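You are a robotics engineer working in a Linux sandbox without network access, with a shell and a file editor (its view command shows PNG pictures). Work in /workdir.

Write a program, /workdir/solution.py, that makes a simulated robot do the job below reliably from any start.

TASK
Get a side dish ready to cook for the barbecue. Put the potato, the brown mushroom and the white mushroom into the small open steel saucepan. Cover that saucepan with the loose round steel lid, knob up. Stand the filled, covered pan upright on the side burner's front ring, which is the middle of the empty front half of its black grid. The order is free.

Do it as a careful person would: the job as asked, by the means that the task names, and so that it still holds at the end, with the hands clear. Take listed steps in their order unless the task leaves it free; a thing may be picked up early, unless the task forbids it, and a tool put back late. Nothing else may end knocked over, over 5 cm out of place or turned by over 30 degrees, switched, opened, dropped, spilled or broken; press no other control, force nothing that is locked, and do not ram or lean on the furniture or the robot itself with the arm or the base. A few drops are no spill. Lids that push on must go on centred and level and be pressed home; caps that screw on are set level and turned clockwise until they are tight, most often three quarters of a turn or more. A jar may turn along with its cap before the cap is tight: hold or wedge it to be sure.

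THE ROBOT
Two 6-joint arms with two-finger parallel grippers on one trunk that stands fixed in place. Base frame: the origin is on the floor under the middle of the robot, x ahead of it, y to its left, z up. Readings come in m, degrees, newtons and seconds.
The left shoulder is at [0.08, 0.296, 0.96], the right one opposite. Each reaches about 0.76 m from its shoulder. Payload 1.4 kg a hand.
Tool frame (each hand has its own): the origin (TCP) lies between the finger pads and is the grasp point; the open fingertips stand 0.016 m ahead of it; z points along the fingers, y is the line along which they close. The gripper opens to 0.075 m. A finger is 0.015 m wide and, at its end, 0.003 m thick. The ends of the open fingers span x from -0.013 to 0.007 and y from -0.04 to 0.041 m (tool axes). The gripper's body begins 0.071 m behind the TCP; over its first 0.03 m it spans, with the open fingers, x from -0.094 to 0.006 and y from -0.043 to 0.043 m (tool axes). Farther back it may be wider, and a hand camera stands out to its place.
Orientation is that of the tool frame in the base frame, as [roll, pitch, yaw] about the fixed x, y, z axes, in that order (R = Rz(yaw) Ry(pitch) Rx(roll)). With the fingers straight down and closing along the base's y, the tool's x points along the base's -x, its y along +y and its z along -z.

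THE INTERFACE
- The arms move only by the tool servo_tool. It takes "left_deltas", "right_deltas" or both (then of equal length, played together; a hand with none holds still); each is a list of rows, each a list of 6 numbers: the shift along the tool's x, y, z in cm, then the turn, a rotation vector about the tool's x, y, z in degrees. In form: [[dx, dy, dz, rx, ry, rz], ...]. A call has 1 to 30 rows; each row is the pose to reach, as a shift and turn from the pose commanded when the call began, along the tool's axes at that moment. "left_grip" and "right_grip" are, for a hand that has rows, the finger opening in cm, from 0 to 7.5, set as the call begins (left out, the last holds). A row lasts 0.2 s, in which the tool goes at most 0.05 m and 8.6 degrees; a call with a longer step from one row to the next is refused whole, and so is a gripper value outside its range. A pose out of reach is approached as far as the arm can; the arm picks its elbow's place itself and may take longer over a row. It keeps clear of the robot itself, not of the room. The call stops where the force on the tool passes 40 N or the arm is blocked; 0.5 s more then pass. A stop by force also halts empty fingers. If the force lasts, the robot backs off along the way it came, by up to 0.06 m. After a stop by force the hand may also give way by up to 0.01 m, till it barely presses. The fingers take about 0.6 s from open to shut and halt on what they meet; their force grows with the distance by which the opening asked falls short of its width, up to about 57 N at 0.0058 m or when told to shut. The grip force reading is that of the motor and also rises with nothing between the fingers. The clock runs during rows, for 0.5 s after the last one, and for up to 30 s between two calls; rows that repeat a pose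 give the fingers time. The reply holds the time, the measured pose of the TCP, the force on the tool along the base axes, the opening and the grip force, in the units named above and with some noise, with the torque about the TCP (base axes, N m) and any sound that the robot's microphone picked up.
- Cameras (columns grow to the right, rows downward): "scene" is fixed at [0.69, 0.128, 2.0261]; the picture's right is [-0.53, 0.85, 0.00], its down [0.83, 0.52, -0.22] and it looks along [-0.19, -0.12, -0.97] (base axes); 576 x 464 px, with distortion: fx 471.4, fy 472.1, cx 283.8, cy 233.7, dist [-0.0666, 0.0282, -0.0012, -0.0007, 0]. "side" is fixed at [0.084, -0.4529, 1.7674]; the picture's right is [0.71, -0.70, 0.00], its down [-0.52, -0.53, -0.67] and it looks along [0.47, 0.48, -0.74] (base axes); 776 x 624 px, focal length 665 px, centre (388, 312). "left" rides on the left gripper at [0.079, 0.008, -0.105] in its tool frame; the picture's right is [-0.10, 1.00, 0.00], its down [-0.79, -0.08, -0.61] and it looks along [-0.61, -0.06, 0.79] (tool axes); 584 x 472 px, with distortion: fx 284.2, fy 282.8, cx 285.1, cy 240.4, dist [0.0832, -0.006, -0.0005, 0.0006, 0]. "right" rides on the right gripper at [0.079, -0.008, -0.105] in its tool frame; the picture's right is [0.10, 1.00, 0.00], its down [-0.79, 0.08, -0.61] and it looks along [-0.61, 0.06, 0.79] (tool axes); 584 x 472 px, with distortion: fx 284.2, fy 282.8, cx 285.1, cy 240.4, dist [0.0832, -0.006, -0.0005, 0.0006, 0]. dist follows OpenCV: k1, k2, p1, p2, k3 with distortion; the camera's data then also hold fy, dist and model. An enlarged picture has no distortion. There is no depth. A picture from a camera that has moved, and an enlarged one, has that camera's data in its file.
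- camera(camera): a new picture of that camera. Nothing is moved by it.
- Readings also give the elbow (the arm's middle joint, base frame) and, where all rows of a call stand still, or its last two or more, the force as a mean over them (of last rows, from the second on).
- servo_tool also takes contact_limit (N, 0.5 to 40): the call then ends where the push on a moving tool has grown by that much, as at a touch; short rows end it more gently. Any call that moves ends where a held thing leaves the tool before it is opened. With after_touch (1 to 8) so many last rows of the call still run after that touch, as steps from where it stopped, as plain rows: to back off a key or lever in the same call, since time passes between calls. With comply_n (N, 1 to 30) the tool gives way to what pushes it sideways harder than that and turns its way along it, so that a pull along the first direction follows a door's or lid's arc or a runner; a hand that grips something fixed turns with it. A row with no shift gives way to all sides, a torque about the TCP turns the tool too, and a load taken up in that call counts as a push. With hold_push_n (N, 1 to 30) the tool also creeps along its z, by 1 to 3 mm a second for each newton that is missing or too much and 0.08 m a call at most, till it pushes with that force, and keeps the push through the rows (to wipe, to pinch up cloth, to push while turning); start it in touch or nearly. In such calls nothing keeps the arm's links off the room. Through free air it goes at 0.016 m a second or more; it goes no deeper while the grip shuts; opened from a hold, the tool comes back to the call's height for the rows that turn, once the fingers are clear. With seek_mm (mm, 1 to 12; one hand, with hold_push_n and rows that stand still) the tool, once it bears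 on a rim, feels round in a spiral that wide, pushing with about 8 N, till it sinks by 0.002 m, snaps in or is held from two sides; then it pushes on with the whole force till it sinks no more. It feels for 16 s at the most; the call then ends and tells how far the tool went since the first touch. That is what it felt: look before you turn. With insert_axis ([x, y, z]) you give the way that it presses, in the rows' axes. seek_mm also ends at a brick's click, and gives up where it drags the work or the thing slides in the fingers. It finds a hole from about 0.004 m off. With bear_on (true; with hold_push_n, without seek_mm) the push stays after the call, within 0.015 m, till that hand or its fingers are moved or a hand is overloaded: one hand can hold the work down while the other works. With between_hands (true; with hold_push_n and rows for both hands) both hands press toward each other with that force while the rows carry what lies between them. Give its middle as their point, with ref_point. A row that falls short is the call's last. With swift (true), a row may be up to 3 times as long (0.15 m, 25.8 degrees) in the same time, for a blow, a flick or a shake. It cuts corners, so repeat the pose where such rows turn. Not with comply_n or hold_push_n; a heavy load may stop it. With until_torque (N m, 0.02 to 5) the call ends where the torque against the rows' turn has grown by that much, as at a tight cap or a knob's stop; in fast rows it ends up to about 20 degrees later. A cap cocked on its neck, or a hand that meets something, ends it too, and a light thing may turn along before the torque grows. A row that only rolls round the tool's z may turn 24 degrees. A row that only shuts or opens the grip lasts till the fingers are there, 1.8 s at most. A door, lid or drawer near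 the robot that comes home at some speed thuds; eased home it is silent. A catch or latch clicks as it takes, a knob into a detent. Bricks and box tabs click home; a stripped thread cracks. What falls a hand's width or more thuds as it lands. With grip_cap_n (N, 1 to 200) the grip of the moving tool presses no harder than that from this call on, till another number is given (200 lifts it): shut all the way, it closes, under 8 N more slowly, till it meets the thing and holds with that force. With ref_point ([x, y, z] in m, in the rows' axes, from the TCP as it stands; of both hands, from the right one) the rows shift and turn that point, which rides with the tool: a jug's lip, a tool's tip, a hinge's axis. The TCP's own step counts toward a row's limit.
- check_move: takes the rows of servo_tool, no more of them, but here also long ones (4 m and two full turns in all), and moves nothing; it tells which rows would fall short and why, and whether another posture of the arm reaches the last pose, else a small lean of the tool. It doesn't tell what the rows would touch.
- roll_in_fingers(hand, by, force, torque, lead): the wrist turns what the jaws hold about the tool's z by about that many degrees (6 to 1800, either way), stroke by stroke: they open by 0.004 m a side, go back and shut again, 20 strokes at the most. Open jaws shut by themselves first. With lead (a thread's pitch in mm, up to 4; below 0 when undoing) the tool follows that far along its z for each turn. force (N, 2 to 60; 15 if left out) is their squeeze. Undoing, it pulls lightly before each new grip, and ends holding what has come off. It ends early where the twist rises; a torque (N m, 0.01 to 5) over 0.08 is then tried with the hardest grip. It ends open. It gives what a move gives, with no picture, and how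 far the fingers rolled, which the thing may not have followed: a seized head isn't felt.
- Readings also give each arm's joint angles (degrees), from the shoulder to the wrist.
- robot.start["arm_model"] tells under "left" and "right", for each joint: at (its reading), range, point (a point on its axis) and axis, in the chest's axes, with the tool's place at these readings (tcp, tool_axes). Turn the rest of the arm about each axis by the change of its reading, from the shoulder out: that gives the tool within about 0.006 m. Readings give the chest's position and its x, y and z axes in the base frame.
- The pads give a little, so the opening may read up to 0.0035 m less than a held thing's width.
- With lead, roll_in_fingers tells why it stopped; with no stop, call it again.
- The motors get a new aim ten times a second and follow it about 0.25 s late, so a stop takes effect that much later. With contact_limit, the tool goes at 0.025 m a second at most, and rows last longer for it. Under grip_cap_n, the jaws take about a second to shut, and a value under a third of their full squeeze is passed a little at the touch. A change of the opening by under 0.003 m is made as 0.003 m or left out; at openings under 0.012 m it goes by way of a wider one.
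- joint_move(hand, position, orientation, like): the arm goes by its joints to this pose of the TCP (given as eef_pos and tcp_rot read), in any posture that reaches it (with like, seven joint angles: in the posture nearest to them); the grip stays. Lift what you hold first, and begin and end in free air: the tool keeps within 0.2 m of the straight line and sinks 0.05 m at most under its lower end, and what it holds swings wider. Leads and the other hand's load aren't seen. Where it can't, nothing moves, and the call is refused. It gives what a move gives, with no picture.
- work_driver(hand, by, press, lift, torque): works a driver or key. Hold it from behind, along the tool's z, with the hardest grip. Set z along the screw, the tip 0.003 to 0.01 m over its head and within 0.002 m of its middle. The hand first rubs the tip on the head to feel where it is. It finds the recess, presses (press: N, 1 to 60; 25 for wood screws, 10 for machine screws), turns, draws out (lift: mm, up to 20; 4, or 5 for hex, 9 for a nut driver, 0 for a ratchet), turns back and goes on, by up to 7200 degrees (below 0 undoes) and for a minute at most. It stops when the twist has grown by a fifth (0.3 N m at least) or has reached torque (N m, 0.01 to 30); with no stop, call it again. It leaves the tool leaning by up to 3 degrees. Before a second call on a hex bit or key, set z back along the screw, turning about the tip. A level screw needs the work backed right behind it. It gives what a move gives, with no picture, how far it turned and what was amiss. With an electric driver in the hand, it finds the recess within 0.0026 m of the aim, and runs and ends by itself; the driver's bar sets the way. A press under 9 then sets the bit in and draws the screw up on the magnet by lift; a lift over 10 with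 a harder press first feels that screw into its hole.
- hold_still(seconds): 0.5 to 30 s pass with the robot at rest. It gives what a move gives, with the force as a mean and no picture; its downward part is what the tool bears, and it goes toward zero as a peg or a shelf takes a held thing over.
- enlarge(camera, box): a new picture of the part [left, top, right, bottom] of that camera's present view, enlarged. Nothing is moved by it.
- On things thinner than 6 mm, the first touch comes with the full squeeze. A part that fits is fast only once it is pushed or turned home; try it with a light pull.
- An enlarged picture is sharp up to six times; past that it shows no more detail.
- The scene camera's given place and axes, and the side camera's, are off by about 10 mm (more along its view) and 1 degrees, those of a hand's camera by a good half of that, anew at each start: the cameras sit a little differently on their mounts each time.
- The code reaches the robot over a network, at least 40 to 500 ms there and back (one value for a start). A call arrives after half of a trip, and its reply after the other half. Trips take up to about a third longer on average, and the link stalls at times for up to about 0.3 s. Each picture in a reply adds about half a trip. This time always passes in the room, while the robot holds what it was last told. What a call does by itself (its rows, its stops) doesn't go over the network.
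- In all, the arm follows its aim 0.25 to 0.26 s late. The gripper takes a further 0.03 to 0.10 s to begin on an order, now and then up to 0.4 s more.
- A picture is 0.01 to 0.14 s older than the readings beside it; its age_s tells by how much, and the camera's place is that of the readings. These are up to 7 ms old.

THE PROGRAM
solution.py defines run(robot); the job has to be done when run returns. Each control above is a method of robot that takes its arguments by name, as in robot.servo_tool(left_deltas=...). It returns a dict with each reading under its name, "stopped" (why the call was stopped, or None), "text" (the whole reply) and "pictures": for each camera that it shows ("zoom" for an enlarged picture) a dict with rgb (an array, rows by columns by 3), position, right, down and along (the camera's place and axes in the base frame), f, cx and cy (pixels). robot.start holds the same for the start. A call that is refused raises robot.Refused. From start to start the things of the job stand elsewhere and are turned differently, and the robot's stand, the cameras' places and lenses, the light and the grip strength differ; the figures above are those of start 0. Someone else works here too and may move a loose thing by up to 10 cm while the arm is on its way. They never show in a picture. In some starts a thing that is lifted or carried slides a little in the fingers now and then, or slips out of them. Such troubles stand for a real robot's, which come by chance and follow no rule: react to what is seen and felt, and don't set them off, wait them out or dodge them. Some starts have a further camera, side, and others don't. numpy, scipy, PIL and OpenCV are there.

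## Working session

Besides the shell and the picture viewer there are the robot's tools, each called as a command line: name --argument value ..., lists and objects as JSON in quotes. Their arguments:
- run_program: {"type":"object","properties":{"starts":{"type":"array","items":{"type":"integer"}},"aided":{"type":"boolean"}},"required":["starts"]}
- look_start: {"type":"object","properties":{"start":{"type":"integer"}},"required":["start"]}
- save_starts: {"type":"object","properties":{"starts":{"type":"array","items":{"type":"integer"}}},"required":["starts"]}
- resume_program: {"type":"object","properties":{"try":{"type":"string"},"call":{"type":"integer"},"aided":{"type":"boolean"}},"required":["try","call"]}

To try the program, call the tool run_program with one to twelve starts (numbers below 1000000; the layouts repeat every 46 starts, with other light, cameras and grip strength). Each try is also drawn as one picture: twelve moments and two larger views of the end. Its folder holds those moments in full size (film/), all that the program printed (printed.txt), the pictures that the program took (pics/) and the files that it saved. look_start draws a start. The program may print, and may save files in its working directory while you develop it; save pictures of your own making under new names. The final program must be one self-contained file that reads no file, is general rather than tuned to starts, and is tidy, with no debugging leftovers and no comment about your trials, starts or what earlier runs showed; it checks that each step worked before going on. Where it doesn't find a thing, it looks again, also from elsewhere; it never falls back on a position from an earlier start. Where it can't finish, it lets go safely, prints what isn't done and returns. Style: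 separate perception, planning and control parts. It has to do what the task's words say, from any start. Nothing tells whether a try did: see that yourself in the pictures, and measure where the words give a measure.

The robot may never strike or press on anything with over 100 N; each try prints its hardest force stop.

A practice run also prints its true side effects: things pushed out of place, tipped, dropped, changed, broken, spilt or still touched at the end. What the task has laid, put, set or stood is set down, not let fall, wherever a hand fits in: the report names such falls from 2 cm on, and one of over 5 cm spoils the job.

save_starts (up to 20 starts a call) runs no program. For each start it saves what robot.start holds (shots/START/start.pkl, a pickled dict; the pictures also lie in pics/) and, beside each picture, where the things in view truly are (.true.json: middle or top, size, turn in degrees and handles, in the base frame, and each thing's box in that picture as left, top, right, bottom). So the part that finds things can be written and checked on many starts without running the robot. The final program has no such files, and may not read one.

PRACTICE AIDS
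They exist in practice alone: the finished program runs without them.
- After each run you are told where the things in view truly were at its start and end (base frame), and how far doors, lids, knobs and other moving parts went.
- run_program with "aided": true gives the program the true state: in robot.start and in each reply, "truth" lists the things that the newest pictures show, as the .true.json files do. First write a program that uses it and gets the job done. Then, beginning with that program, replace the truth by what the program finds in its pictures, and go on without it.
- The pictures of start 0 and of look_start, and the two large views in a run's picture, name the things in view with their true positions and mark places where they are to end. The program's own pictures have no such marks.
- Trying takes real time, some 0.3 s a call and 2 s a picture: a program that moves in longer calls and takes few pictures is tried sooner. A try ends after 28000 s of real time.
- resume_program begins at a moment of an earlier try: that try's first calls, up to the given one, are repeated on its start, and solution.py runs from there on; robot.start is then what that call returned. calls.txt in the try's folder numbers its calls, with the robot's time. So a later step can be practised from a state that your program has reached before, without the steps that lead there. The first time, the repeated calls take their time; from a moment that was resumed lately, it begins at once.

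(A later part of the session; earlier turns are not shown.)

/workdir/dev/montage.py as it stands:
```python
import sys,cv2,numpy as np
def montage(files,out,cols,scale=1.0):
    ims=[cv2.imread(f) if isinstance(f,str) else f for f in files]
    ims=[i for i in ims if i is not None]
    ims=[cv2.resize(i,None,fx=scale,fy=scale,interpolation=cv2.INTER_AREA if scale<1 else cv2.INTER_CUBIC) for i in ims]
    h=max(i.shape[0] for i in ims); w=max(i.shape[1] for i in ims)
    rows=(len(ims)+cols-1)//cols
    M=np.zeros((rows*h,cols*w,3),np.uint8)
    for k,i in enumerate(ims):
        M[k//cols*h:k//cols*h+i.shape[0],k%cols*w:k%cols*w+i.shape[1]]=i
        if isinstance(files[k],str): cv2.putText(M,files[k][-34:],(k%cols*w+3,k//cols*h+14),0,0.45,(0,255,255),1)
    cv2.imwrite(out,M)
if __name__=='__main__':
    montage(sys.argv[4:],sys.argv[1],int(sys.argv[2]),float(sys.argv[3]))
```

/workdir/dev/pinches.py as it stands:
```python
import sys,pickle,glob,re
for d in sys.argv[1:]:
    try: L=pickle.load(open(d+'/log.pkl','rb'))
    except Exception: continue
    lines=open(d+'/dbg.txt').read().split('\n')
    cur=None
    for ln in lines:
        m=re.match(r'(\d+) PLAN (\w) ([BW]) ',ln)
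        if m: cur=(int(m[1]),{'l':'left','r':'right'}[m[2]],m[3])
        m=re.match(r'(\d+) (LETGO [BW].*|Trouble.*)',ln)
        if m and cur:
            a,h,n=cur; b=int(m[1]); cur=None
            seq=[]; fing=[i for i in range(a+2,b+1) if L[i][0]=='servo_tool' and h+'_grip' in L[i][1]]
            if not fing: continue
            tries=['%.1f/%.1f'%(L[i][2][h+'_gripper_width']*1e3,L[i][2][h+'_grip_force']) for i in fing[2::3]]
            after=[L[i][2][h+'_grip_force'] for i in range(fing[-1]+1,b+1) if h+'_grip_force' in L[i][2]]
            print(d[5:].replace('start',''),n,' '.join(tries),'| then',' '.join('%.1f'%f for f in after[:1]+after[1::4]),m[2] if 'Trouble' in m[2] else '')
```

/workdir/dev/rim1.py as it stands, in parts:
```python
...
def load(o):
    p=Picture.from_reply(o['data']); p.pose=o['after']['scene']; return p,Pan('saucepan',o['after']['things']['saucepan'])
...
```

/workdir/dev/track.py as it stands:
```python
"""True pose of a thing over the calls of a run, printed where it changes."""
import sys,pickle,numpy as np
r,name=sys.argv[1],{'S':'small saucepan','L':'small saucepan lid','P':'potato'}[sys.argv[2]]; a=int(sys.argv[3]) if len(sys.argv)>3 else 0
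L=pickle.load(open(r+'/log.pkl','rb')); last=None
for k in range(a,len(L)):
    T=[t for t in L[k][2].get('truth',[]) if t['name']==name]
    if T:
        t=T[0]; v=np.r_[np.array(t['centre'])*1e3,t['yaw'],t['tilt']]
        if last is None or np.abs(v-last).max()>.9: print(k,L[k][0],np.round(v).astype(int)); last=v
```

```bash
cd /workdir && python3 dev/pinches.py runs/077_*; grep -v -E "replan|way |fingers|cand" runs/077_start169/dbg.txt | awk '$1>=105 && $1<=193' | cut -c1-200
```

```text
077_139 B 48.2/1.7 | then 1.4 1.5 1.8 1.7 1.8 
077_139 W 48.5/0.3 47.5/1.8 46.8/1.7 46.3/2.6 | then 3.5 2.7 2.7 3.0 
077_140 W 48.2/1.1 47.5/1.9 | then 2.0 2.0 1.7 
077_140 B 48.8/0.7 48.2/1.2 47.5/2.1 | then 2.8 2.3 2.7 2.6 2.3 
077_150 B 48.3/1.0 47.6/2.0 | then 2.1 2.2 2.2 2.6 
077_150 W 48.8/1.1 47.9/1.2 47.3/1.9 | then 1.8 1.7 1.9 1.9 
077_157 W 48.1/1.3 47.7/2.3 | then 2.3 2.4 2.8 2.5 
077_157 B 48.5/0.6 47.7/0.9 47.0/2.4 | then 2.6 2.4 2.4 
077_159 B 48.2/0.1 47.2/1.3 46.4/2.2 | then 1.7 1.5 1.5 
077_159 W 49.0/0.5 48.2/2.1 | then 1.0 1.9 1.2 1.3 
077_162 B 48.8/0.1 48.0/1.0 47.3/1.9 | then 1.8 1.8 1.9 
077_162 W 48.4/0.0 47.5/0.7 46.9/1.8 | then 1.7 1.8 1.9 1.9 2.6 
077_164 W 47.9/0.7 47.3/1.4 46.9/2.2 | then 2.2 1.9 2.1 2.1 
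077_164 B 49.0/0.7 48.3/1.2 47.6/2.3 | then 2.1 2.2 2.3 1.9 
077_165 B 48.3/1.3 47.6/2.7 | then 2.2 2.4 2.1 
077_165 W 48.6/0.0 47.9/0.7 46.9/1.1 46.2/1.7 | then 2.1 1.7 2.1 2.0 
077_167 B 48.4/1.6 | then 1.7 1.7 1.3 
077_167 W 48.4/0.4 47.6/1.7 | then 1.4 2.0 1.4 1.9 
077_168 B 48.2/1.6 47.5/2.4 | then 2.5 2.1 1.9 2.0 
077_168 W 48.6/0.0 47.5/0.5 46.8/1.5 | then 1.9 2.2 1.3 1.5 1.1 
077_169 B 48.3/0.4 47.5/1.5 47.0/2.6 | then 2.2 1.9 2.7 
077_169 W 48.5/0.1 47.3/0.0 46.5/0.4 45.5/1.4 45.0/2.4 | then  Trouble: the white mushroom has rolled between the fingers.
077_169 W 48.3/1.3 | then 1.5 1.9 1.1 0.0 Trouble: the white mushroom has slipped out.
077_170 B 48.0/1.1 47.6/1.2 46.8/2.5 | then 2.5 2.4 1.8 2.7 
077_170 W 48.8/0.2 48.0/0.8 47.6/1.9 | then 2.0 2.0 1.8 1.8 
105   look s G75/9(0,0,0) S72/103(0,-1,0) W96/48(0,0,0) 
105 SURVEY est  pan 484,-38,921 y-168 | L 164,-269,-1 | P 13,-4,29 | B -16,33,52 | W 39,127,25 | ring 8,362,27
105 SURVEY true pan 497,-28,920 y-167 | M -35,14,24 top61 t53 | M 34,128,22 top44 t0 | P 18,-6,30 top57 t0 | L 168,-266,19 top39 t0 | ring -4,361,28
105 PLAN r W MushroomIntoPan 9
105   row -5,51,5 -2,8 [ 0.3   0.28  0.17 -0.04 -0.01  0.04 -5.58  0.23  0.58  0.01  0.31]
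109   look r S88/51(1,8,2) W84/48(-1,8,2) 
110   look s G82/51(0,0,0) S74/61(0,0,0) W95/44(0,0,0) 
113   settle 3,-2,-4,0,0,-1 -> -1,0,-1,0,0,0
114   look r S50/15(-1,-2,0) W78/48(0,-2,0) 
115   look s G82/50(0,0,0) S72/68(0,0,0) W95/48(0,0,0) 
116   settle -1,0,1,0,1,0 -> -1,0,1,0,1,0
117   look r S71/15(1,0,-2) W82/48(1,0,-1) 
121   settle 1,-5,-4,-1,1,0 -> 0,-6,-2,-1,1,-1
122   look r S56/14(0,0,1) W84/48(0,-1,1) 
125   settle 0,-6,-1,-1,1,-1 -> 1,-3,-1,0,0,0
142 RECOVER
149   look s G90/160(0,0,0) S61/104(0,-5,0) L78/86(0,0,0) W58/48(-18,-6,-1) 
150   look s G62/7(0,0,0) S36/103(0,0,0) W87/48(0,0,0) WEAK S
150   look s G62/7(0,0,0) W87/48(-2,-3,0) 
150   look s S72/103(-1,-12,0) 
150 SURVEY est  pan 485,-55,921 y-172 | L 164,-252,-1 | P 15,9,29 | B -15,45,52 | W 20,135,22 | ring 10,379,27
150 SURVEY true pan 497,-45,920 y-170 | M -35,15,24 top61 t53 | M 15,135,19 top59 t44 | P 18,-5,30 top57 t0 | L 168,-249,19 top39 t0 | ring -4,378,28
150 PLAN r W MushroomIntoPan 4
150   row -3,48,2 -1,6 [ 0.26  0.19  0.26 -0.04  0.    0.03  0.62  0.34  0.59  0.01  0.27]
153   look r S88/52(-2,3,0) W69/39(-3,3,-2) 
154   look s G80/50(0,0,0) S81/57(0,0,0) W91/43(0,0,0) 
156   settle -2,1,-7,-1,0,0 -> 0,0,0,0,0,0
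157   look r S67/17(-3,0,-1) W73/48(-3,0,-1) 
158   look s G80/49(0,0,0) S68/72(0,0,0) W92/39(0,0,0) 
160   settle 3,-2,3,0,0,0 -> 0,0,0,0,0,0
161   look r S73/15(0,-3,0) W75/48(-1,-3,-1) 
162   settle 0,-1,-1,0,0,0 -> 0,-1,-1,0,0,0
163   look r S73/15(0,1,0) W83/48(0,0,1) 
163   settle 1,-1,0,0,0,0 -> 1,-1,0,0,0,0
169   look r S85/17(0,1,0) W90/35(1,0,1) 
171   look r S78/52(2,-6,2) W85/35(0,0,-1) 
172   look s S65/73(0,0,0) 
174   settle -2,-2,5,0,0,0 -> 0,0,0,0,0,0
175   look r S77/52(0,0,1) W83/35(1,0,0) 
177   settle 3,1,-9,-1,1,0 -> 1,1,0,0,-1,0
178   look r S81/57(-1,1,-1) W88/20(0,0,0) 
182   settle 1,1,-4,0,0,0 -> -1,0,6,0,0,0
184 Trouble: the white mushroom has slipped out.
184 RECOVER
187 LETGO W fall 33
192   look s G89/160(0,0,0) S74/104(-1,1,0) L78/85(0,0,0) 
193   look s S70/104(-1,-1,0) 
193 SURVEY est  pan 482,-56,921 y-173 | L 166,-252,-1 | P 16,10,29 | B -13,46,52 | W -35,7,25 | ring 12,379,27
193 SURVEY true pan 494,-44,920 y-171 | M -26,30,25 top66 t53 | M -42,-6,39 top78 t116 | P 19,-7,30 top57 t0 | L 171,-250,19 top39 t0 | ring -1,377,28
193 PLAN l S OnRing 0
193   row -50,74,-112 -2,-6 [ 0.   -0.31  0.06  3.31  0.03  0.  ]
```

```bash
cd /workdir && cat dev/gap.py dev/gaps.py; python3 dev/track.py runs/077_start169 S 105 | head -12; python3 dev/gaps.py runs/077_*
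```

```text
"""Which part of the hand is nearest to the pan, by the estimate, at the looks of a run."""
import sys,pickle; sys.path.insert(0,'/workdir/dev')
from sol import *
r,h,a,b=sys.argv[1],sys.argv[2],int(sys.argv[3]),int(sys.argv[4]); ST=pickle.load(open('runs/%s/states.pkl'%r,'rb'))
for k in sorted(ST):
    if a<=k<=b:
        S=ST[k]; A=S['arms'][h]; q=A['joints']+A['offsets']; P=forward(h,q); pan=Pan('saucepan',S['things']['saucepan'])
        c,rad=Gripper.body_balls(); d=pan.distance(carry(P,c))-rad; ac,ar=arm_balls(h,q); e=pan.distance(ac)-ar; f=Gripper.finger_points(round(A['opening'],3)); g=pan.distance(carry(P,f))
        print(k,'body %.1f at'%(d.min()/MM),(c[d.argmin()]/MM).round(),'in pan frame',(pan.to_local(carry(P,c))[d.argmin()]/MM).round(),'arm %.1f #%d'%(e.min()/MM,e.argmin()),'finger %.1f'%(g.min()/MM),(f[g.argmin()]/MM).round())
"""Least modelled gap between arm and pan in logged runs, with the pan's true drift."""
import sys,pickle; sys.path.insert(0,'/workdir/dev')
from sol import *
for r in sys.argv[1:]:
    try: L=pickle.load(open(r+'/log.pkl','rb')); ST=pickle.load(open(r+'/states.pkl','rb'))
    except Exception: continue
    best={}
    for k in sorted(ST):
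        S=ST[k]
        if S['things']['saucepan'] is None or any(A['load']=='saucepan' for A in S['arms'].values()): continue
        for h,A in S['arms'].items():
            ac,ar=arm_balls(h,A['joints']+A['offsets']); e=Pan('saucepan',S['things']['saucepan']).distance(ac)-ar
            if e.min()<best.get(h,(.02,))[0]: best[h]=(e.min(),k,e.argmin())
    moves=[]; last=None
    for k,(n,a,o) in enumerate(L):
        T=[t for t in o.get('truth',[]) if t['name']=='small saucepan']
        if T:
            c=np.array(T[0]['centre'])
            if c[2]>.9875 and last is not None and k>60: break
            if last is not None and norm(c-last)>.0025: moves.append('%d:%d'%(k,norm(c-last)/MM)); last=c
            if last is None: last=c
    print(r[5:].replace('start',''),{h:(round(v[0]/MM),v[1],int(v[2])) for h,v in best.items()},*moves)
105 enlarge [ 406  -49  986 -167    0]
118 servo_tool [ 407  -48  986 -168    0]
123 servo_tool [ 407  -49  986 -168    0]
125 servo_tool [ 407  -50  986 -169    0]
126 servo_tool [ 407  -51  986 -169    0]
129 servo_tool [ 407  -53  986 -170    0]
132 servo_tool [ 406  -55  986 -170    0]
144 servo_tool [ 405  -60  986 -171    0]
145 servo_tool [ 405  -61  986 -170    0]
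188 servo_tool [ 402  -59  986 -172    0]
189 servo_tool [ 402  -59  986 -171    0]
209 servo_tool [ 386  327 1053 -172    4]
077_139 {}
077_140 {}
077_150 {}
077_157 {}
077_159 {'right': (16, 81, 13)}
077_162 {'right': (10, 121, 12)}
077_164 {}
077_165 {}
077_167 {} 42:3 45:4
077_168 {}
077_169 {'right': (9, 122, 12)} 129:4 144:7 188:3
077_170 {}
```

```bash
cd /workdir && ls runs/077_start169/pics | awk -F_ '$1>=112 && $1<=150' | grep -v json | tr '\n' ' '; ls runs/077_start169/look_1[1-4]*
```

```text
113_right.png 118_right.png 120_right.png 122_right.png 129_scene.png 130_zoom.png 135_right.png 136_zoom.png 141_right.png 142_zoom.png 144_right.png 149_right.png runs/077_start169/look_110.jpg
runs/077_start169/look_114.jpg
runs/077_start169/look_115.jpg
runs/077_start169/look_117.jpg
runs/077_start169/look_122.jpg
runs/077_start169/look_149.jpg
```

```bash
cd /workdir && python3 dev/gap.py 077_start169 right 105 180; python3 dev/gap.py 077_start162 right 110 126; python3 dev/montage.py /tmp/m.png 3 1 runs/077_start169/look_110.jpg runs/077_start169/look_115.jpg runs/077_start169/look_122.jpg; sed -n 105,150p runs/077_start169/calls.txt | cut -c1-100 | head -5
```

```text
105 body 200.1 at [ -8.  39. -64.] in pan frame [270. 174. 258.] arm 230.1 #0 finger 185.3 [  6.  44. -31.]
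109 body 80.5 at [  0. -39. -64.] in pan frame [ 82. -85. 163.] arm 115.2 #13 finger 32.7 [  6. -38.  16.]
110 body 77.4 at [  0. -39. -64.] in pan frame [ 82. -79. 161.] arm 116.4 #13 finger 28.3 [  6. -38.  16.]
114 body 33.2 at [-35. -39. -64.] in pan frame [ 46. -99. 106.] arm 60.8 #13 finger 10.1 [-42. -49. -24.]
115 body 33.8 at [-35. -39. -64.] in pan frame [  46. -100.  106.] arm 60.4 #13 finger 11.2 [-42. -49. -24.]
117 body 16.2 at [-35. -39. -64.] in pan frame [ 15. -93.  98.] arm 44.1 #12 finger 3.7 [-42. -49. -24.]
122 body 13.1 at [-35. -39. -64.] in pan frame [-16. -91.  94.] arm 8.7 #12 finger 9.2 [  6. -58. -46.]
149 body 199.3 at [ -8.  39. -64.] in pan frame [269. 174. 257.] arm 229.6 #0 finger 178.3 [  6.  52. -31.]
150 body 193.7 at [ -8.  39. -64.] in pan frame [271. 166. 258.] arm 224.6 #0 finger 171.6 [ 6. 40.  8.]
153 body 77.7 at [  0. -39. -64.] in pan frame [ 87. -62. 165.] arm 121.8 #10 finger 31.6 [  6. -37.  16.]
154 body 76.0 at [  0. -39. -64.] in pan frame [ 86. -60. 164.] arm 120.3 #10 finger 31.0 [  6. -37.  16.]
157 body 40.6 at [-35. -39. -64.] in pan frame [ 65. -98. 105.] arm 74.6 #13 finger 19.0 [-42. -47. -24.]
158 body 39.2 at [-35. -39. -64.] in pan frame [ 63. -97. 107.] arm 74.5 #13 finger 17.8 [-42. -47. -24.]
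161 body 26.1 at [-35. -39. -64.] in pan frame [ 35. -99.  99.] arm 55.9 #13 finger 10.7 [-53. -51. -33.]
163 body 17.5 at [-35. -39. -64.] in pan frame [  4. -98.  91.] arm 26.0 #12 finger 10.9 [-53. -51. -33.]
169 body 17.1 at [-35. -39. -64.] in pan frame [  3. -98.  91.] arm 24.0 #12 finger 20.5 [-53. -41. -33.]
171 body 62.5 at [  86.    0. -114.] in pan frame [156.  43. 194.] arm 138.7 #2 finger 17.4 [  6. -27.  16.]
172 body 60.5 at [  86.    0. -114.] in pan frame [156.  41. 192.] arm 137.4 #2 finger 15.6 [  6. -27.  16.]
175 body 66.2 at [  86.    0. -114.] in pan frame [158.  45. 197.] arm 140.5 #1 finger 20.8 [  6. -27.  16.]
178 body 47.2 at [  0. -39. -64.] in pan frame [ 48.  52. 142.] arm 117.1 #11 finger -15.0 [  6. -27.  16.]
121 body 17.4 at [  0. -39. -64.] in pan frame [ -5. -98.  77.] arm 9.8 #12 finger 14.9 [  6. -46. -46.]
123 body 30.5 at [  86.    0. -114.] in pan frame [179. -35. 165.] arm 123.4 #13 finger 30.1 [  6. -26.  16.]
124 body 28.7 at [  86.    0. -114.] in pan frame [172. -34. 162.] arm 120.2 #13 finger 29.7 [ 6. 26. 16.]
105 242.9 s enlarge
106 270.7 s servo_tool
107 277.0 s servo_tool
108 280.9 s servo_tool
109 281.1 s camera
```

View /tmp/m.png

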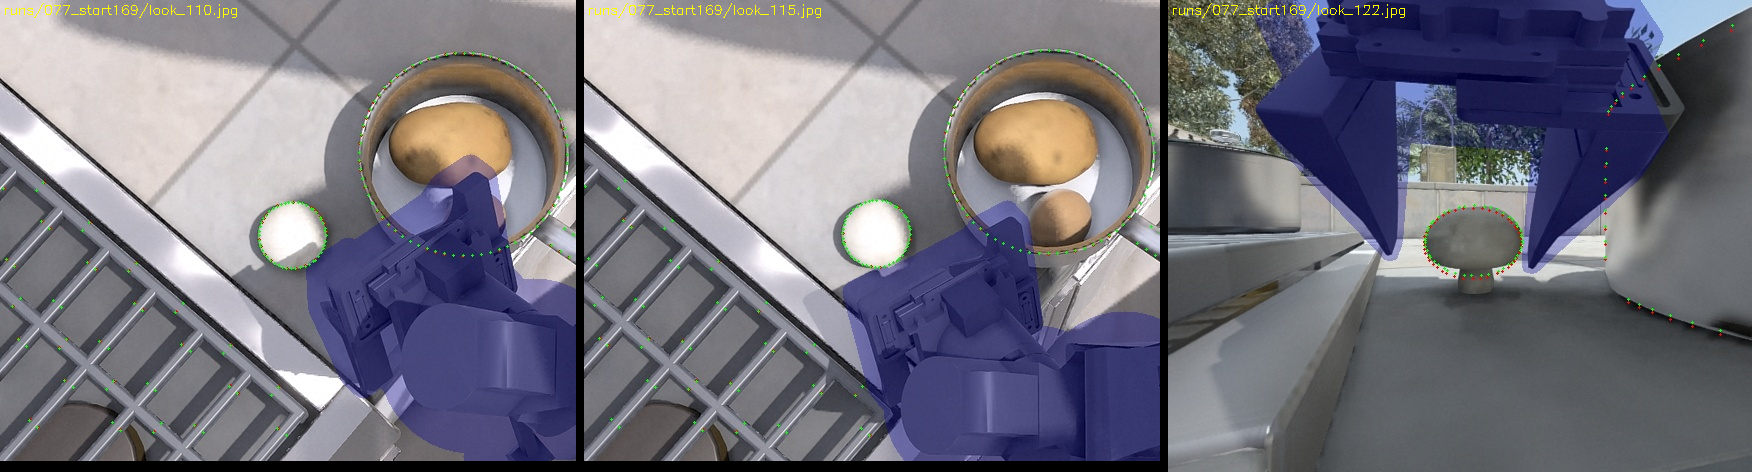

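```bash
cd /workdir && python3 - <<'E'
import pickle,cv2,numpy as np
L=pickle.load(open('runs/077_start169/log.pkl','rb'))
ims=[]
for k in (117,122,163,169):
    im=L[k][2]['pictures']['right']['rgb'][::-1,::-1,::-1]
    im=(255*(im/255.)**.6).astype(np.uint8)
    ims.append(cv2.resize(im[0:280,300:584],None,fx=2.6,fy=2.6,interpolation=cv2.INTER_CUBIC))
cv2.imwrite('/tmp/m.png',np.vstack([np.hstack(ims[:2]),np.hstack(ims[2:])]))
for k in range(117,146):
    o=L[k][2]
    if 'right_ft_force' in o: print(k,L[k][0],L[k][1].get('right_grip'),o['right_eef_pos'],o['right_ft_force'],o['right_gripper_width'],[ (t['centre'],t['yaw']) for t in o['truth'] if t['name']=='small saucepan'])
E
```

```text
118 servo_tool None [0.5183, 0.1131, 0.9629] [-7.3, -5.8, -1.5] 0.071 [([0.407, -0.048, 0.986], -168.0)]
119 servo_tool None [0.5184, 0.1133, 0.9622] [0.4, 6.2, 4.2] 0.0707 [([0.407, -0.048, 0.986], -168.0)]
120 servo_tool None [0.5191, 0.1137, 0.9602] [-0.1, 4.6, 2.9] 0.0707 [([0.407, -0.048, 0.986], -168.0)]
121 servo_tool None [0.5193, 0.1137, 0.9606] [2.5, 8.2, 3.5] 0.0705 [([0.407, -0.048, 0.986], -168.0)]
123 servo_tool None [0.5184, 0.1115, 0.9609] [1.8, 7.7, 1.9] 0.0705 [([0.407, -0.049, 0.986], -168.0)]
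124 servo_tool None [0.5183, 0.1116, 0.9609] [1.4, 6.1, 2.9] 0.0705 [([0.407, -0.049, 0.986], -168.0)]
125 servo_tool None [0.5186, 0.1101, 0.9605] [-2.7, 1.4, 0.4] 0.0705 [([0.407, -0.05, 0.986], -169.0)]
126 servo_tool 5.59 [0.5205, 0.1005, 0.9577] [-5.7, -4.3, -1.5] 0.0555 [([0.407, -0.051, 0.986], -169.0)]
127 servo_tool 5.140000000000001 [0.5215, 0.0984, 0.9578] [-6.3, -5.9, -1.2] 0.0515 [([0.407, -0.051, 0.986], -169.0)]
128 servo_tool 4.93 [0.522, 0.0973, 0.9566] [0.9, 2.0, 0.4] 0.0485 [([0.407, -0.051, 0.986], -169.0)]
129 servo_tool 5.5 [0.5222, 0.0981, 0.9567] [6.0, 9.5, 3.9] 0.0553 [([0.407, -0.053, 0.986], -170.0)]
130 servo_tool 5.050000000000001 [0.5215, 0.0963, 0.9527] [-5.5, -7.0, -3.2] 0.0503 [([0.407, -0.053, 0.986], -170.0)]
131 servo_tool 4.81 [0.5219, 0.0967, 0.9522] [2.2, 2.3, 2.4] 0.0473 [([0.407, -0.053, 0.986], -170.0)]
132 servo_tool 5.38 [0.5215, 0.0962, 0.9541] [-4.5, -3.2, -1.7] 0.0542 [([0.406, -0.055, 0.986], -170.0)]
133 servo_tool 4.930000000000001 [0.5215, 0.0962, 0.951] [1.1, 2.8, 0.9] 0.0493 [([0.406, -0.055, 0.986], -170.0)]
134 servo_tool 4.71 [0.5215, 0.0959, 0.9507] [-3.5, -2.8, -1.2] 0.0465 [([0.406, -0.055, 0.986], -170.0)]
135 servo_tool 5.3 [0.5215, 0.0959, 0.9508] [-2.1, -2.8, -0.5] 0.0535 [([0.406, -0.055, 0.986], -170.0)]
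136 servo_tool 4.8500000000000005 [0.5216, 0.0958, 0.9508] [-1.7, -2.3, -0.7] 0.0485 [([0.406, -0.055, 0.986], -170.0)]
137 servo_tool 4.63 [0.5216, 0.0958, 0.9508] [-1.4, -2.1, -0.8] 0.0455 [([0.406, -0.055, 0.986], -170.0)]
138 hold_still None [0.5217, 0.0957, 0.9508] [-2.6, -2.3, -1.3] 0.0455 [([0.406, -0.055, 0.986], -170.0)]
139 hold_still None [0.5217, 0.0957, 0.9508] [-2.3, -2.3, -1.4] 0.0455 [([0.406, -0.055, 0.986], -170.0)]
140 servo_tool 5.2 [0.5217, 0.0954, 0.9509] [-2.9, -2.8, -1.2] 0.0515 [([0.406, -0.055, 0.986], -170.0)]
141 servo_tool 4.75 [0.5218, 0.0953, 0.9509] [-1.1, -2.5, -0.7] 0.0475 [([0.406, -0.055, 0.986], -170.0)]
142 servo_tool 4.53 [0.5218, 0.0953, 0.9509] [-2.3, -2.1, -1.2] 0.045 [([0.406, -0.055, 0.986], -170.0)]
143 servo_tool None [0.5207, 0.096, 0.9514] [-3.2, -4.2, -0.6] 0.045 [([0.406, -0.055, 0.986], -170.0)]
144 servo_tool 7.139999999999999 [0.5223, 0.0984, 0.9532] [-0.3, 0.3, -0.4] 0.071 [([0.405, -0.06, 0.986], -171.0)]
145 servo_tool None [0.4627, 0.1128, 0.9749] [3.9, 4.7, 0.8] 0.071 [([0.405, -0.061, 0.986], -170.0)]
```

View /tmp/m.png

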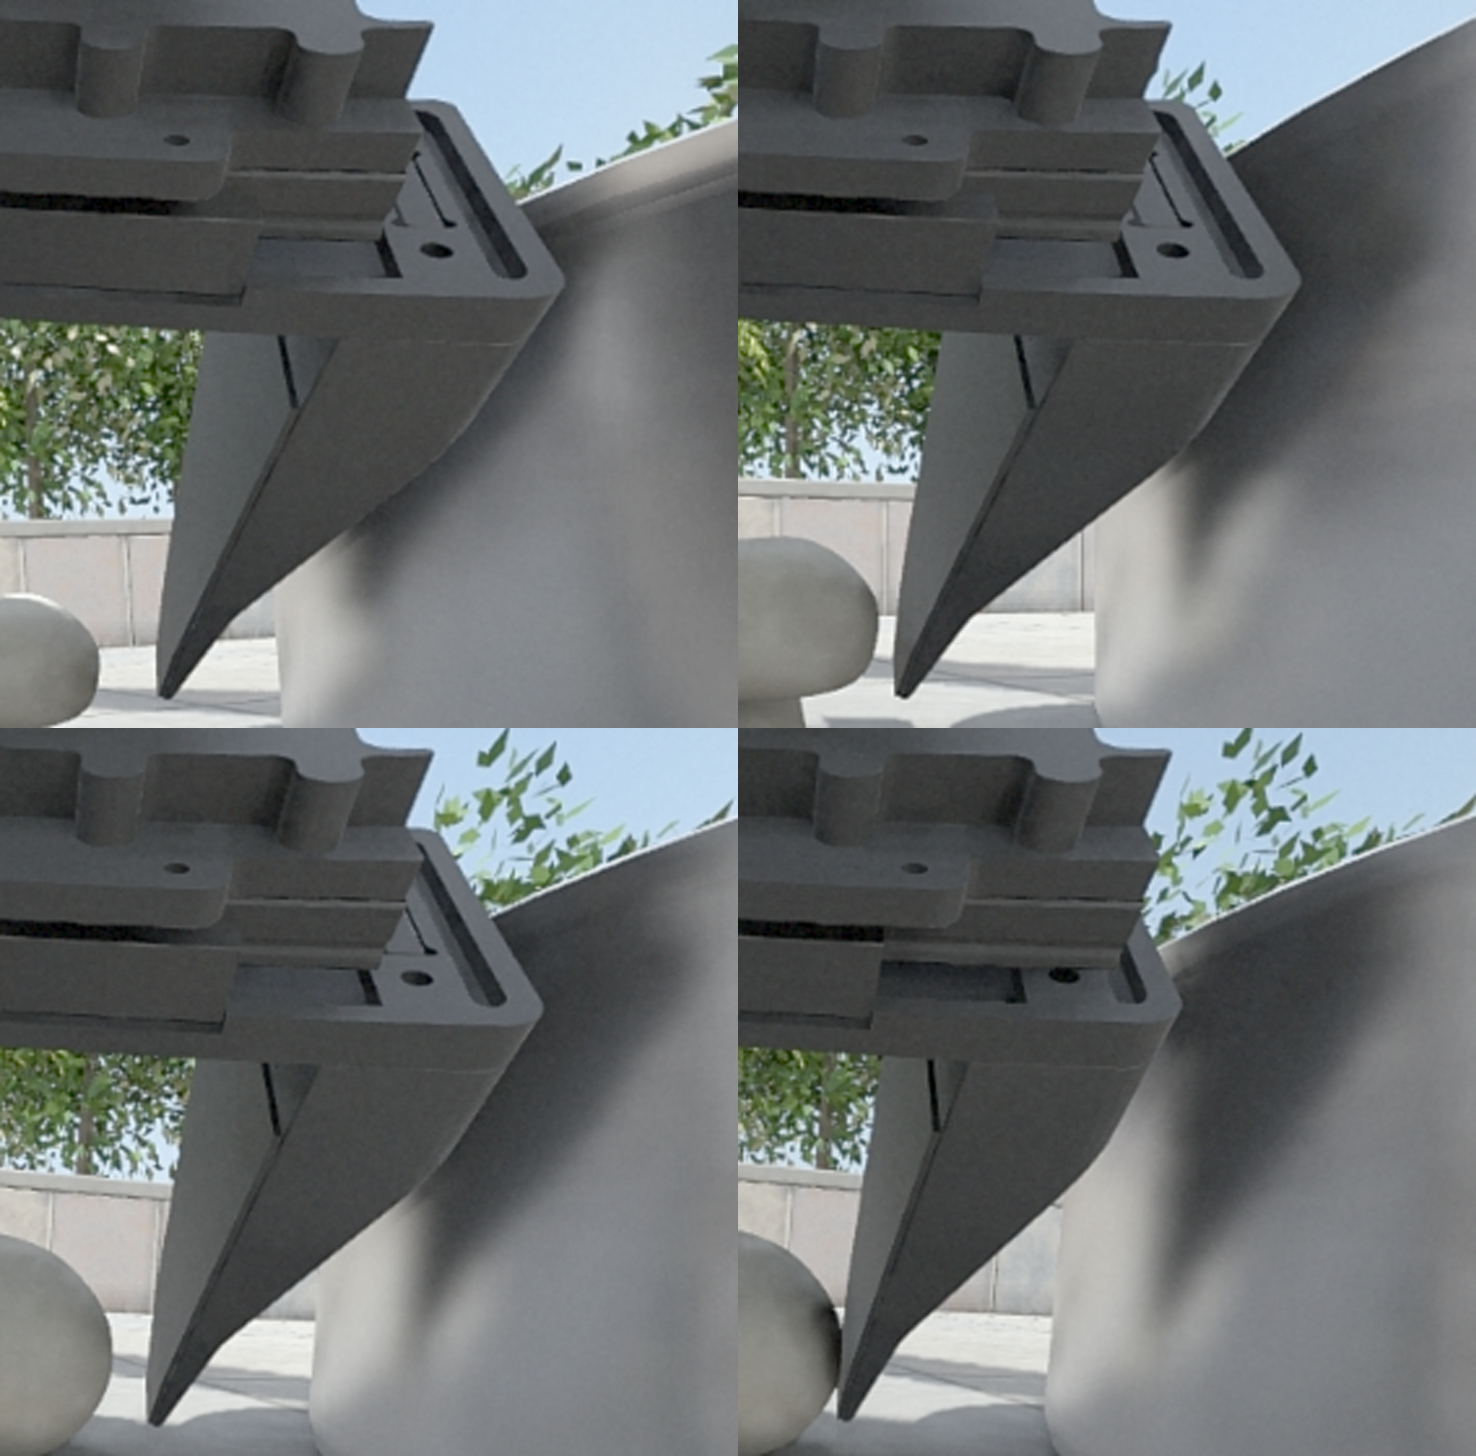

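```bash
cd /workdir && for r in 070_start6 073_start6 074_start6; do echo $r; grep -B2 "SURVEY est" runs/$r/dbg.txt | grep look | sed -n 3,8p | cut -c1-160; done; cat src/c_vision.py | sed -n 1,215p
```

```text
070_start6
45   look s S72/104(-1,1,1) 
46   look s G69/7(0,0,1) S58/89(-1,2,3) B94/48(0,0,1) W97/48(1,0,1) 
91   look s G84/160(0,0,0) S71/104(0,-1,0) L80/85(0,0,0) W90/48(0,0,0) 
92   look s G72/7(0,0,0) S72/89(-1,0,1) W97/48(0,0,1) 
138   look s G83/160(0,0,0) S69/104(-1,-4,0) L78/85(0,0,0) 
139   look s G73/7(0,0,0) S69/89(-1,-1,1) 
073_start6
074_start6
55   look s G83/160(0,0,0) S73/104(0,2,0) L79/85(0,0,0) B78/48(0,0,0) W90/48(0,0,0) 
56   look s G83/9(0,0,0) S80/97(-1,0,1) B94/48(0,0,0) W97/48(0,0,0) 
96   look s G82/160(0,0,0) S73/104(0,0,0) L79/86(0,0,0) B81/48(0,0,0) 
97   look s G85/9(0,0,0) S75/96(-1,-1,0) B95/48(-1,0,0) 
140   look s G82/160(0,0,0) S70/104(0,0,0) L79/85(0,0,0) 
141   look s G84/9(0,0,0) S74/96(0,0,0) 


# ----------------------------------------------------------------------------------------------
# Perception: pictures and outline fitting
# ----------------------------------------------------------------------------------------------

class Picture:
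    """A camera picture with two channels that light hardly changes: log brightness and brownness."""
    DIRECTIONS, magnified = 24, False

    def __init__(self, rgb, pose, focal, centre, distortion=None):
        self.rgb, self.pose, self.focal, self.centre, self.distortion = rgb, pose, focal, centre, distortion
        self.size = np.array(rgb.shape[1::-1])
        smooth = cv2.GaussianBlur(rgb.astype(np.float32), (0, 0), 0.8) + 12
        self.channels = np.dstack([np.log(smooth.mean(axis=2)), np.log(smooth[..., 0] / smooth[..., 2])])
        blurred = cv2.GaussianBlur(self.channels, (0, 0), 1.5)
        self.slopes = [cv2.Sobel(blurred, -1, *axis)[::2, ::2] / 2 for axis in ((1, 0), (0, 1))]
        self.usual_tint = np.median(self.channels[::4, ::4], axis=(0, 1))
        self.hidden = np.zeros(rgb.shape[:2], np.uint8)
        self.edge_maps = {}

    @classmethod
    def from_reply(cls, data):
        pose = shift(*data["position"])
        pose[:3, :3] = Rotation.from_matrix(np.array([data[k] for k in ("right", "down", "along")]).T).as_matrix()
        return cls(np.asarray(data["rgb"]), pose, np.array([data["f"], data.get("fy") or data["f"]]),
                   np.array([data["cx"], data["cy"]]) - 0.5, data.get("dist"))

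    def from_above(self, low, high, pitch):
        """The part of the counter between two corners, as this camera would see it if it looked straight down."""
        x, y = np.meshgrid(np.arange(low[0], high[0], pitch), np.arange(high[1], low[1], -pitch))
        source = self.project(np.dstack([x, y, np.full(x.shape, COUNTER)]))
        eye = self.pose[:3, 3]
        view = Picture(self.sample(self.rgb, source), shift(*eye) @ turn("x", np.pi),
                       np.full(2, (eye[2] - COUNTER) / pitch), np.array([eye[0] - low[0], high[1] - eye[1]]) / pitch)
        view.hidden[~self.shows(source)] = 1
        return view

    def pixels(self, seen):
        """Pixels of points that are given in the camera's frame."""
        flat = np.clip(seen[..., :2] / np.maximum(seen[..., 2:], 1e-3), -2, 2)
        if self.distortion is not None:
            k1, k2, p1, p2, k3 = self.distortion
            x, y = flat[..., 0], flat[..., 1]
            r2 = x * x + y * y
            gain = 1 + r2 * (k1 + r2 * (k2 + r2 * k3))
            flat = np.stack([x * gain + 2 * p1 * x * y + p2 * (r2 + 2 * x * x),
                             y * gain + p1 * (r2 + 2 * y * y) + 2 * p2 * x * y], axis=-1)
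        return flat * self.focal + self.centre

    def project(self, points):
        return self.pixels((points - self.pose[:3, 3]) @ self.pose[:3, :3])

    def sample(self, image, pixels):
        pixels = pixels.astype(np.float32)
        return cv2.remap(image, pixels[..., 0], pixels[..., 1], cv2.INTER_LINEAR, borderMode=cv2.BORDER_REPLICATE)

    def shows(self, pixels):
        inside = np.all((pixels > 3) & (pixels < self.size - 4), axis=-1)
        x, y = np.moveaxis(np.clip(pixels, 0, self.size - 1).astype(int), -1, 0)
        return inside & (self.hidden[y, x] == 0)

    def hide(self, points, margin):
        """Leaves out what lies behind a convex body, or within a margin (m) round it."""
        depth = ((points - self.pose[:3, 3]) @ self.pose[:3, 2]).mean()
        if depth > 2 * margin:
            hull = cv2.convexHull(np.round(self.project(points)).astype(np.int32))
            cv2.fillConvexPoly(self.hidden, hull, 1)
            cv2.polylines(self.hidden, [np.vstack([hull, hull])], True, 1, int(2 * margin * self.focal[0] / depth) + 1)

    def nearest_edges(self, pixels, normals, cues, reach):
        """For each outline point the offset along its normal to the likeliest edge, and a trust in it."""
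        offsets = np.arange(-reach - 1, reach + 1.01, 0.5)
        line = pixels[:, None] + normals[:, None] * offsets[:, None]
        tangents = normals[:, None, ::-1] * [1, -1]
        profiles = np.array([self.sample(self.channels, line + k * tangents) for k in (-2, -1, 0, 1, 2)])
        profile = profiles.mean(axis=0)
        steps = profile[:, 4:] - profile[:, :-4]
        rises = np.pad(steps[..., 0], ((0, 0), (2, 2)))
        ridges = 2 * np.maximum(np.minimum(rises[:, :-4], -rises[:, 4:]), 0)
        strength = np.where(cues[:, None] == BRIGHT_LINE, ridges, edge_strength(steps, cues[:, None]))
        sideways = 0.5 * (profiles[4] - profiles[0])
        sideways = edge_strength((sideways[:, 3:-1] + sideways[:, 1:-3]) / 2, ANY_EDGE)
        strength *= 1 / (1 + (sideways / (0.3 * strength + 0.005)) ** 4)
        offsets, rows = offsets[2:-2], np.arange(len(pixels))
        peaks = (strength[:, 1:-1] >= strength[:, 2:]) & (strength[:, 1:-1] >= strength[:, :-2])
        merit = peaks * np.sqrt(np.minimum(strength[:, 1:-1], 0.7)) * np.exp(-0.7 * (offsets[1:-1] / reach) ** 2)
        best = np.argmax(merit, axis=1) + 1
        before, peak, after = (strength[rows, best + k] for k in (-1, 0, 1))
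        fraction = np.clip((after - before) / (2 * (2 * peak - before - after) + 1e-6), -0.5, 0.5)
        trust = np.clip((peak - 0.025) / 0.08, 0, 1) * (merit.max(axis=1) > 0)
        return offsets[best] + 0.5 * fraction, trust

    def edge_map(self, cue, direction):
        """At every second pixel, how clearly an edge of that kind faces that way, from 0 to 1."""
        if (cue, direction) not in self.edge_maps:
            angle = 2 * np.pi * direction / self.DIRECTIONS
            (gx, gy), nx, ny = self.slopes, float(np.cos(angle)), float(np.sin(angle))
            across, along = edge_strength(gx * nx + gy * ny, cue), norm(gx * ny - gy * nx)
            clear = np.maximum(across - along, 0) / (across + along + 0.06)
            self.edge_maps[cue, direction] = clear * (self.hidden[::2, ::2] == 0)
        return self.edge_maps[cue, direction]

    def likely_offsets(self, pixels, normals, cues, low, high, count):
        """The few shifts of a whole outline, between two limits, that put most of it onto edges, and their merit."""
        first, size = np.floor(np.asarray(low) / 2).astype(int), (np.subtract(high, low) / 2).astype(int) + 1
        directions = np.round(np.arctan2(normals[:, 1], normals[:, 0]) / (2 * np.pi) * self.DIRECTIONS)
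        score = np.zeros(size[::-1], np.float32)
        for (x, y), cue, direction in zip(np.round(pixels / 2).astype(int) + first, cues, directions):
            edges = self.edge_map(int(cue), int(direction) % self.DIRECTIONS)
            part = edges[max(y, 0):max(y + size[1], 0), max(x, 0):max(x + size[0], 0)]
            score[max(-y, 0):max(-y, 0) + part.shape[0], max(-x, 0):max(-x, 0) + part.shape[1]] += part
        rows, columns = np.nonzero((score >= cv2.dilate(score, np.ones((5, 5)))) & (score > 0.3 * score.max()))
        best = np.argsort(-score[rows, columns])[:count]
        return 2 * (np.column_stack([columns, rows])[best] + first), score[rows, columns][best] / len(pixels)

    def outline(self, thing, rows=None):
        """Pixels, normals and kinds of edge of a thing's outline, or of other rows in its frame."""
        rows = thing.local_outline(thing.to_local(self.pose[:3, 3])) if rows is None else rows
        pixels = self.project(carry(thing.pose, rows[:, :3]))
        return pixels, self.project(carry(thing.pose, rows[:, :3] + MM * rows[:, 3:6])) - pixels, rows[:, 6]

    def tint(self, points):
        """How much brighter and browner than most of the picture it is at some points."""
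        inside = self.sample(self.channels, self.project(points)[None])[0]
        return np.median(inside, axis=0) - self.usual_tint


def edge_strength(step, cues):
    """How well a step in both channels, from inside to outside, suits each kind of edge."""
    brighter, browner = step[..., 0], step[..., 1]
    either = np.hypot(brighter, 1.5 * browner)
    kinds = [either, -1.5 * browner, brighter, -brighter, np.where(brighter < 0, either, 0.2 * either), either]
    return np.maximum(np.choose(np.asarray(cues, int), kinds), 0)


class OutlineFit:
    """Gauss-Newton fit of parameters with a Gaussian prior, so that outlines fall on a picture's edges.

    placing(parameters) gives each thing's pose in the camera's frame; screens only hide parts of them.
    """

    def __init__(self, picture, things, placing, covariance, screens=()):
        self.picture, self.things, self.placing = picture, things, placing
        self.mean, self.covariance, self.precision = np.zeros(len(covariance)), covariance, np.linalg.inv(covariance)
        self.screens = [screen.at(inverse(picture.pose) @ screen.pose) for screen in screens]

    def outlines(self, parameters):
        """Each thing's outline in its own frame, without the parts that other things cover."""
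        placed = [thing.at(pose) for thing, pose in zip(self.things, self.placing(parameters))]
        outlines = []
        for thing in placed:
            thing.magnified = self.picture.magnified
            rows = thing.local_outline(thing.to_local(np.zeros(3)))
            points = carry(thing.pose, rows[:, :3])
            sight = points[:, None] - unit(points)[:, None] * np.arange(0.004, 0.2, 0.004)[:, None]
            free = points[:, 2] > 0.04
            for other in placed + self.screens:
                if other is not thing and not isinstance(other, Burner):
                    free &= clearance(sight, [other]) > 1.5 * MM
            outlines.append(rows[free])
        return outlines

    def pixels(self, parameters, outlines):
        poses = self.placing(parameters)
        return self.picture.pixels(np.vstack([carry(pose, rows[:, :3]) for pose, rows in zip(poses, outlines)]))

    def linearise(self, parameters):
        """Pixels, their normals, edge kinds, owners and the pixels' derivative by the parameters.

        A normal is one pixel long, or as long as the shapes' own error where that appears larger.
        """
        outlines, poses = self.outlines(parameters), self.placing(parameters)
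        pixels = self.pixels(parameters, outlines)
        normals = unit(np.vstack([rows[:, 3:6] @ pose[:2, :3].T for pose, rows in zip(poses, outlines)]))
        angles = [thing.roughness / carry(pose, rows[:, :3])[:, 2] for thing, pose, rows in zip(self.things, poses, outlines)]
        normals *= np.clip(self.picture.focal[0] * np.concatenate(angles), 1, 3)[:, None]
        owners = np.repeat(np.arange(len(outlines)), [len(rows) for rows in outlines])
        slopes = np.stack([(self.pixels(parameters + step, outlines) - pixels) / 1e-5
                           for step in 1e-5 * np.eye(len(parameters))], axis=-1)
        return pixels, normals, np.vstack(outlines)[:, 6], owners, slopes

    def refine(self, parameters, reaches):
        """Returns a score, the fitted parameters, their covariance and each thing's share on edges."""
        for reach in reaches:
            pixels, normals, cues, owners, slopes = self.linearise(parameters)
            if len(pixels) == 0:
                return Fit(0.0, self.mean, self.covariance, np.zeros(len(self.things)), np.zeros(len(self.things)))
            offsets, trust = self.picture.nearest_edges(pixels, normals, cues, reach)
            shown = self.picture.shows(pixels)
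            rows, step = np.einsum("nk,nkp->np", normals / norm(normals)[:, None] ** 2, slopes), np.zeros(len(parameters))
            tolerance = 0.4 + reach / 6
            for softness in (3, 2, 1, 1):
                weights = shown * trust / (1 + ((offsets - rows @ step) / (softness * tolerance)) ** 2)
                weights /= (2.5 * tolerance) ** 2
                precision = self.precision + rows.T * weights @ rows
                pull = rows.T @ (weights * offsets) + self.precision @ (self.mean - parameters)
                step = np.linalg.solve(precision, pull)
            parameters = parameters + step
        agreed = shown * trust * np.exp(-0.5 * ((offsets - rows @ step) / 1.2) ** 2)
        seen = np.bincount(owners, shown, len(self.things))
        surprise = (parameters - self.mean) @ self.precision @ (parameters - self.mean)
        return Fit(agreed.sum() - surprise, parameters, np.linalg.inv(precision), seen,
                   np.bincount(owners, agreed, len(self.things)) / np.maximum(seen, 8))

    def search(self, tries=4, start=None):
        """The best fit from a start (the prior's mean) and from the likeliest shifts of its outlines.

        The grid alone is not shifted, since it would fit as well at its next bar.
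        """
        starts = [self.mean if start is None else start]
        pixels, normals, cues, _, slopes = self.linearise(starts[0])
        shown = self.picture.shows(pixels)
        if shown.sum() >= 8 and not all(isinstance(thing, Burner) for thing in self.things):
            drift = slopes[shown].mean(axis=0)grep: runs/073_start6/dbg.txt: No such file or directory
```

```bash
cd /workdir && for r in $(ls -d runs/0[2-7]*_start* | awk -F'[/_]' '!s[$2]++'); do if [ -f $r/dbg.txt ]; then echo $r $(awk '/LETGO P/{f=1} f' $r/dbg.txt | grep -B1 "SURVEY est" | grep -c "look s.* P[0-9]"); fi; done 2>/dev/null | tr '\n' ';'; sed -n 215,340p src/c_vision.py
```

```text
runs/032_start1 0;runs/033_start23 0;runs/034_start23 0;runs/035_start23 0;runs/036_start23 0;runs/037_start1 0;runs/038_start1 0;runs/049_start1 0;runs/053_start1 0;runs/054_start11 1;runs/055_start11 0;runs/057_start58 0;runs/058_start67 0;runs/060_start67 0;runs/062_start67 0;runs/063_start67 0;runs/069_start58 0;runs/070_start100 0;runs/071_start6 0;runs/074_start100 0;runs/076_start145 0;runs/077_start139 0;            drift = slopes[shown].mean(axis=0)
            spread = drift @ self.covariance @ drift.T
            reach = int(np.clip(3.5 * np.sqrt(spread.diagonal().max()), 6, 120))
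            gain = self.covariance @ drift.T @ np.linalg.inv(spread + 0.01 * np.eye(2))
            offsets, _ = self.picture.likely_offsets(pixels[shown], normals[shown], cues[shown],
                                                     [-reach] * 2, [reach] * 2, tries)
            starts += [starts[0] + gain @ offset for offset in offsets]
        rough = max((self.refine(start, (10, 8, 6, 4)) for start in starts), key=lambda fit: fit.score)
        return self.refine(rough.parameters, (4, 3, 3))


class Fit:
    def __init__(self, score, parameters, covariance, seen, support):
        self.score, self.parameters, self.covariance = score, parameters, covariance
        self.seen, self.support = seen, support


class Fingers(Thing):
    """The two fingers, as a thing whose outline the hand's own camera can fit."""
    roughness = 0.0

    def __init__(self, opening):
        super().__init__("fingers")
        self.opening = opening

    def local_outline(self, eye):
        return Gripper.finger_outline(self.opening, eye)


def likely_places(view, thing, allowed, count):
    """The places on the counter at which a thing's outline best suits a view from above.

    The lower the camera, the smaller are the tiles over which one outline holds.
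    """
    height = view.pose[2, 3] - COUNTER
    pitch, nearer = np.array([1, -1]) * height / view.focal, 1 - (thing.rest_height + thing.outline_height) / height
    tiles = 1 if height > 0.6 else 10
    reach, found = view.size / (2 * tiles * nearer), []
    for tile, yaw in itertools.product(np.ndindex(tiles, tiles), thing.headings):
        middle = view.pose[:2, 3] + (view.size * (np.array(tile) + 0.5) / tiles - view.centre) * pitch
        pixels, normals, cues = view.outline(thing.resting(*middle, yaw))
        if tiles == 1 or view.shows(pixels).mean() > 0.5:
            offsets, merits = view.likely_offsets(pixels, normals, cues, -reach, reach, 40)
            found += [(merit, middle + offset * pitch * nearer, yaw) for offset, merit in zip(offsets, merits)]
    places = []
    for _, spot, yaw in sorted(found, key=lambda entry: -entry[0]):
        place = thing.resting(*spot, yaw)
        if all(norm(place.position - other.position) > 0.02 for other in places) and allowed(place):
            places.append(place)
            if len(places) == count:
                break
    return places


def on_floor(picture, thing, floor):
    """The thing, moved along the picture's line of sight till it rests on a floor."""
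    sight = thing.position + thing.outline_height * UP - picture.pose[:3, 3]
    point = thing.position + sight * (floor + thing.rest_height - thing.position[2]) / sight[2]
    return thing.resting(*point[:2], heading(thing.pose), floor)


def along_handle(view, pan):
    """How clear the best strip of steel is that leaves a pan, and the pan turned so that it is its handle.

    Steel is brighter or else bluer than what lies on both sides of it.
    """
    line, yaws = line_points(Pan.HANDLE, 6 * MM)[3:-1], np.arange(0, 360, 1.5) * DEG
    strip = (line[:, None] + np.arange(-24, 25, 2)[:, None] * [0, MM, 0]).reshape(-1, 3)
    poses = shift(*pan.position) @ turn("z", yaws)
    steel = view.sample(view.channels, view.project(carry(poses, strip))).reshape(len(yaws), len(line), -1, 2) * [1, -2]
    steel = (steel[:, :-2] + steel[:, 1:-1] + steel[:, 2:]) / 3
    middles = np.minimum(steel[:, :, 4:-8] + steel[:, :, 5:-7], steel[:, :, 7:-5] + steel[:, :, 8:-4]) / 2
    ridges = (middles - np.maximum(steel[:, :, :-12], steel[:, :, 12:])).max(axis=-1)
    merits = np.clip(ridges, -0.1, 0.25).mean(axis=1)
    merits = merits[:, 3:-3].max(axis=1) + 0.2 * merits[:, 6]
    return merits.max(), pan.at(poses[np.argmax(merits)])


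def wall_contrast(view, pan):
    """How much darker an open pan's far wall is than the floor before it, from 0 to 0.3."""
    eye = pan.to_local(view.pose[:3, 3])
    rays = spokes(24, -1.2, 1.2) @ turn("z", np.arctan2(-eye[1], -eye[0]))[:3, :3].T
    rings = np.array([(Pan.BORE - 0.012) * rays, Pan.BORE * rays + 0.55 * Pan.HEIGHT * UP])
    floor, wall = view.sample(view.channels[..., 0], view.project(carry(pan.pose, rings.reshape(-1, 3))).reshape(2, -1, 2))
    return np.clip(floor - wall, 0, 0.3).mean()


def fit_place(picture, thing, screens=()):
    """The share of a thing's outline that lies on edges at best, and the thing at that place."""
    eye = inverse(picture.pose)
    fitter = OutlineFit(picture, [thing], lambda change: [eye @ nudged(thing.pose, change)],
                        np.diag(spread(15, 12, 0.5, 8) ** 2), screens)
    fit = fitter.refine(np.zeros(6), (4, 3, 3))
    fitted = thing.at(nudged(thing.pose, fit.parameters))
    return fit.support[0], on_floor(picture, fitted, thing.position[2] - thing.rest_height)


def rate_place(picture, view, thing, floor, screens):
    """The merit of a likely place and the thing fitted to it; a pan also needs a handle and a dark wall."""
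    if not isinstance(thing, Pan):
        return fit_place(picture, on_floor(picture, thing, floor), screens)
    pan = on_floor(picture, thing, floor)
    for _ in range(2):
        handle, pan = along_handle(view, pan)
        support, pan = fit_place(picture, pan, screens)
    return support + 0.6 * (handle + (0.2 if pan.lid else wall_contrast(view, pan)) - 0.45), pan


def at_front_end(picture, burner):
    """The grid, slid by whole cells so that its inner long bars, which are bright ridges, begin at its front."""
    pitch, cells = burner.CROSS_BARS[1] - burner.CROSS_BARS[0], np.arange(-5, 5)
    x = burner.CROSS_BARS[0] + pitch * (cells[:, None] + np.linspace(0.26, 0.74, 5))
    y = burner.LONG_BARS[1:3] + burner.BAR * np.array([[-1], [0], [1]])
    points = np.stack(np.broadcast_arrays(x[:, :, None], y[:, None, None], 0.0), axis=-1)
    pixels = picture.project(carry(burner.pose, points.reshape(3 * len(cells), -1, 3)))
    left, middle, right = np.split(picture.sample(picture.channels[..., 0], pixels), 3)
    shown = np.all(np.split(picture.shows(pixels), 3), axis=0)
    ridges = np.where(shown, np.clip(middle - np.maximum(left, right), 0, 0.2), 0.05).mean(axis=1)
    first = cells[2 + np.argmax(np.correlate(np.minimum(ridges, 0.1), [-1, -2, 2, 1]))]
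    return burner.at(burner.pose @ shift(first * pitch, 0, 0))
```

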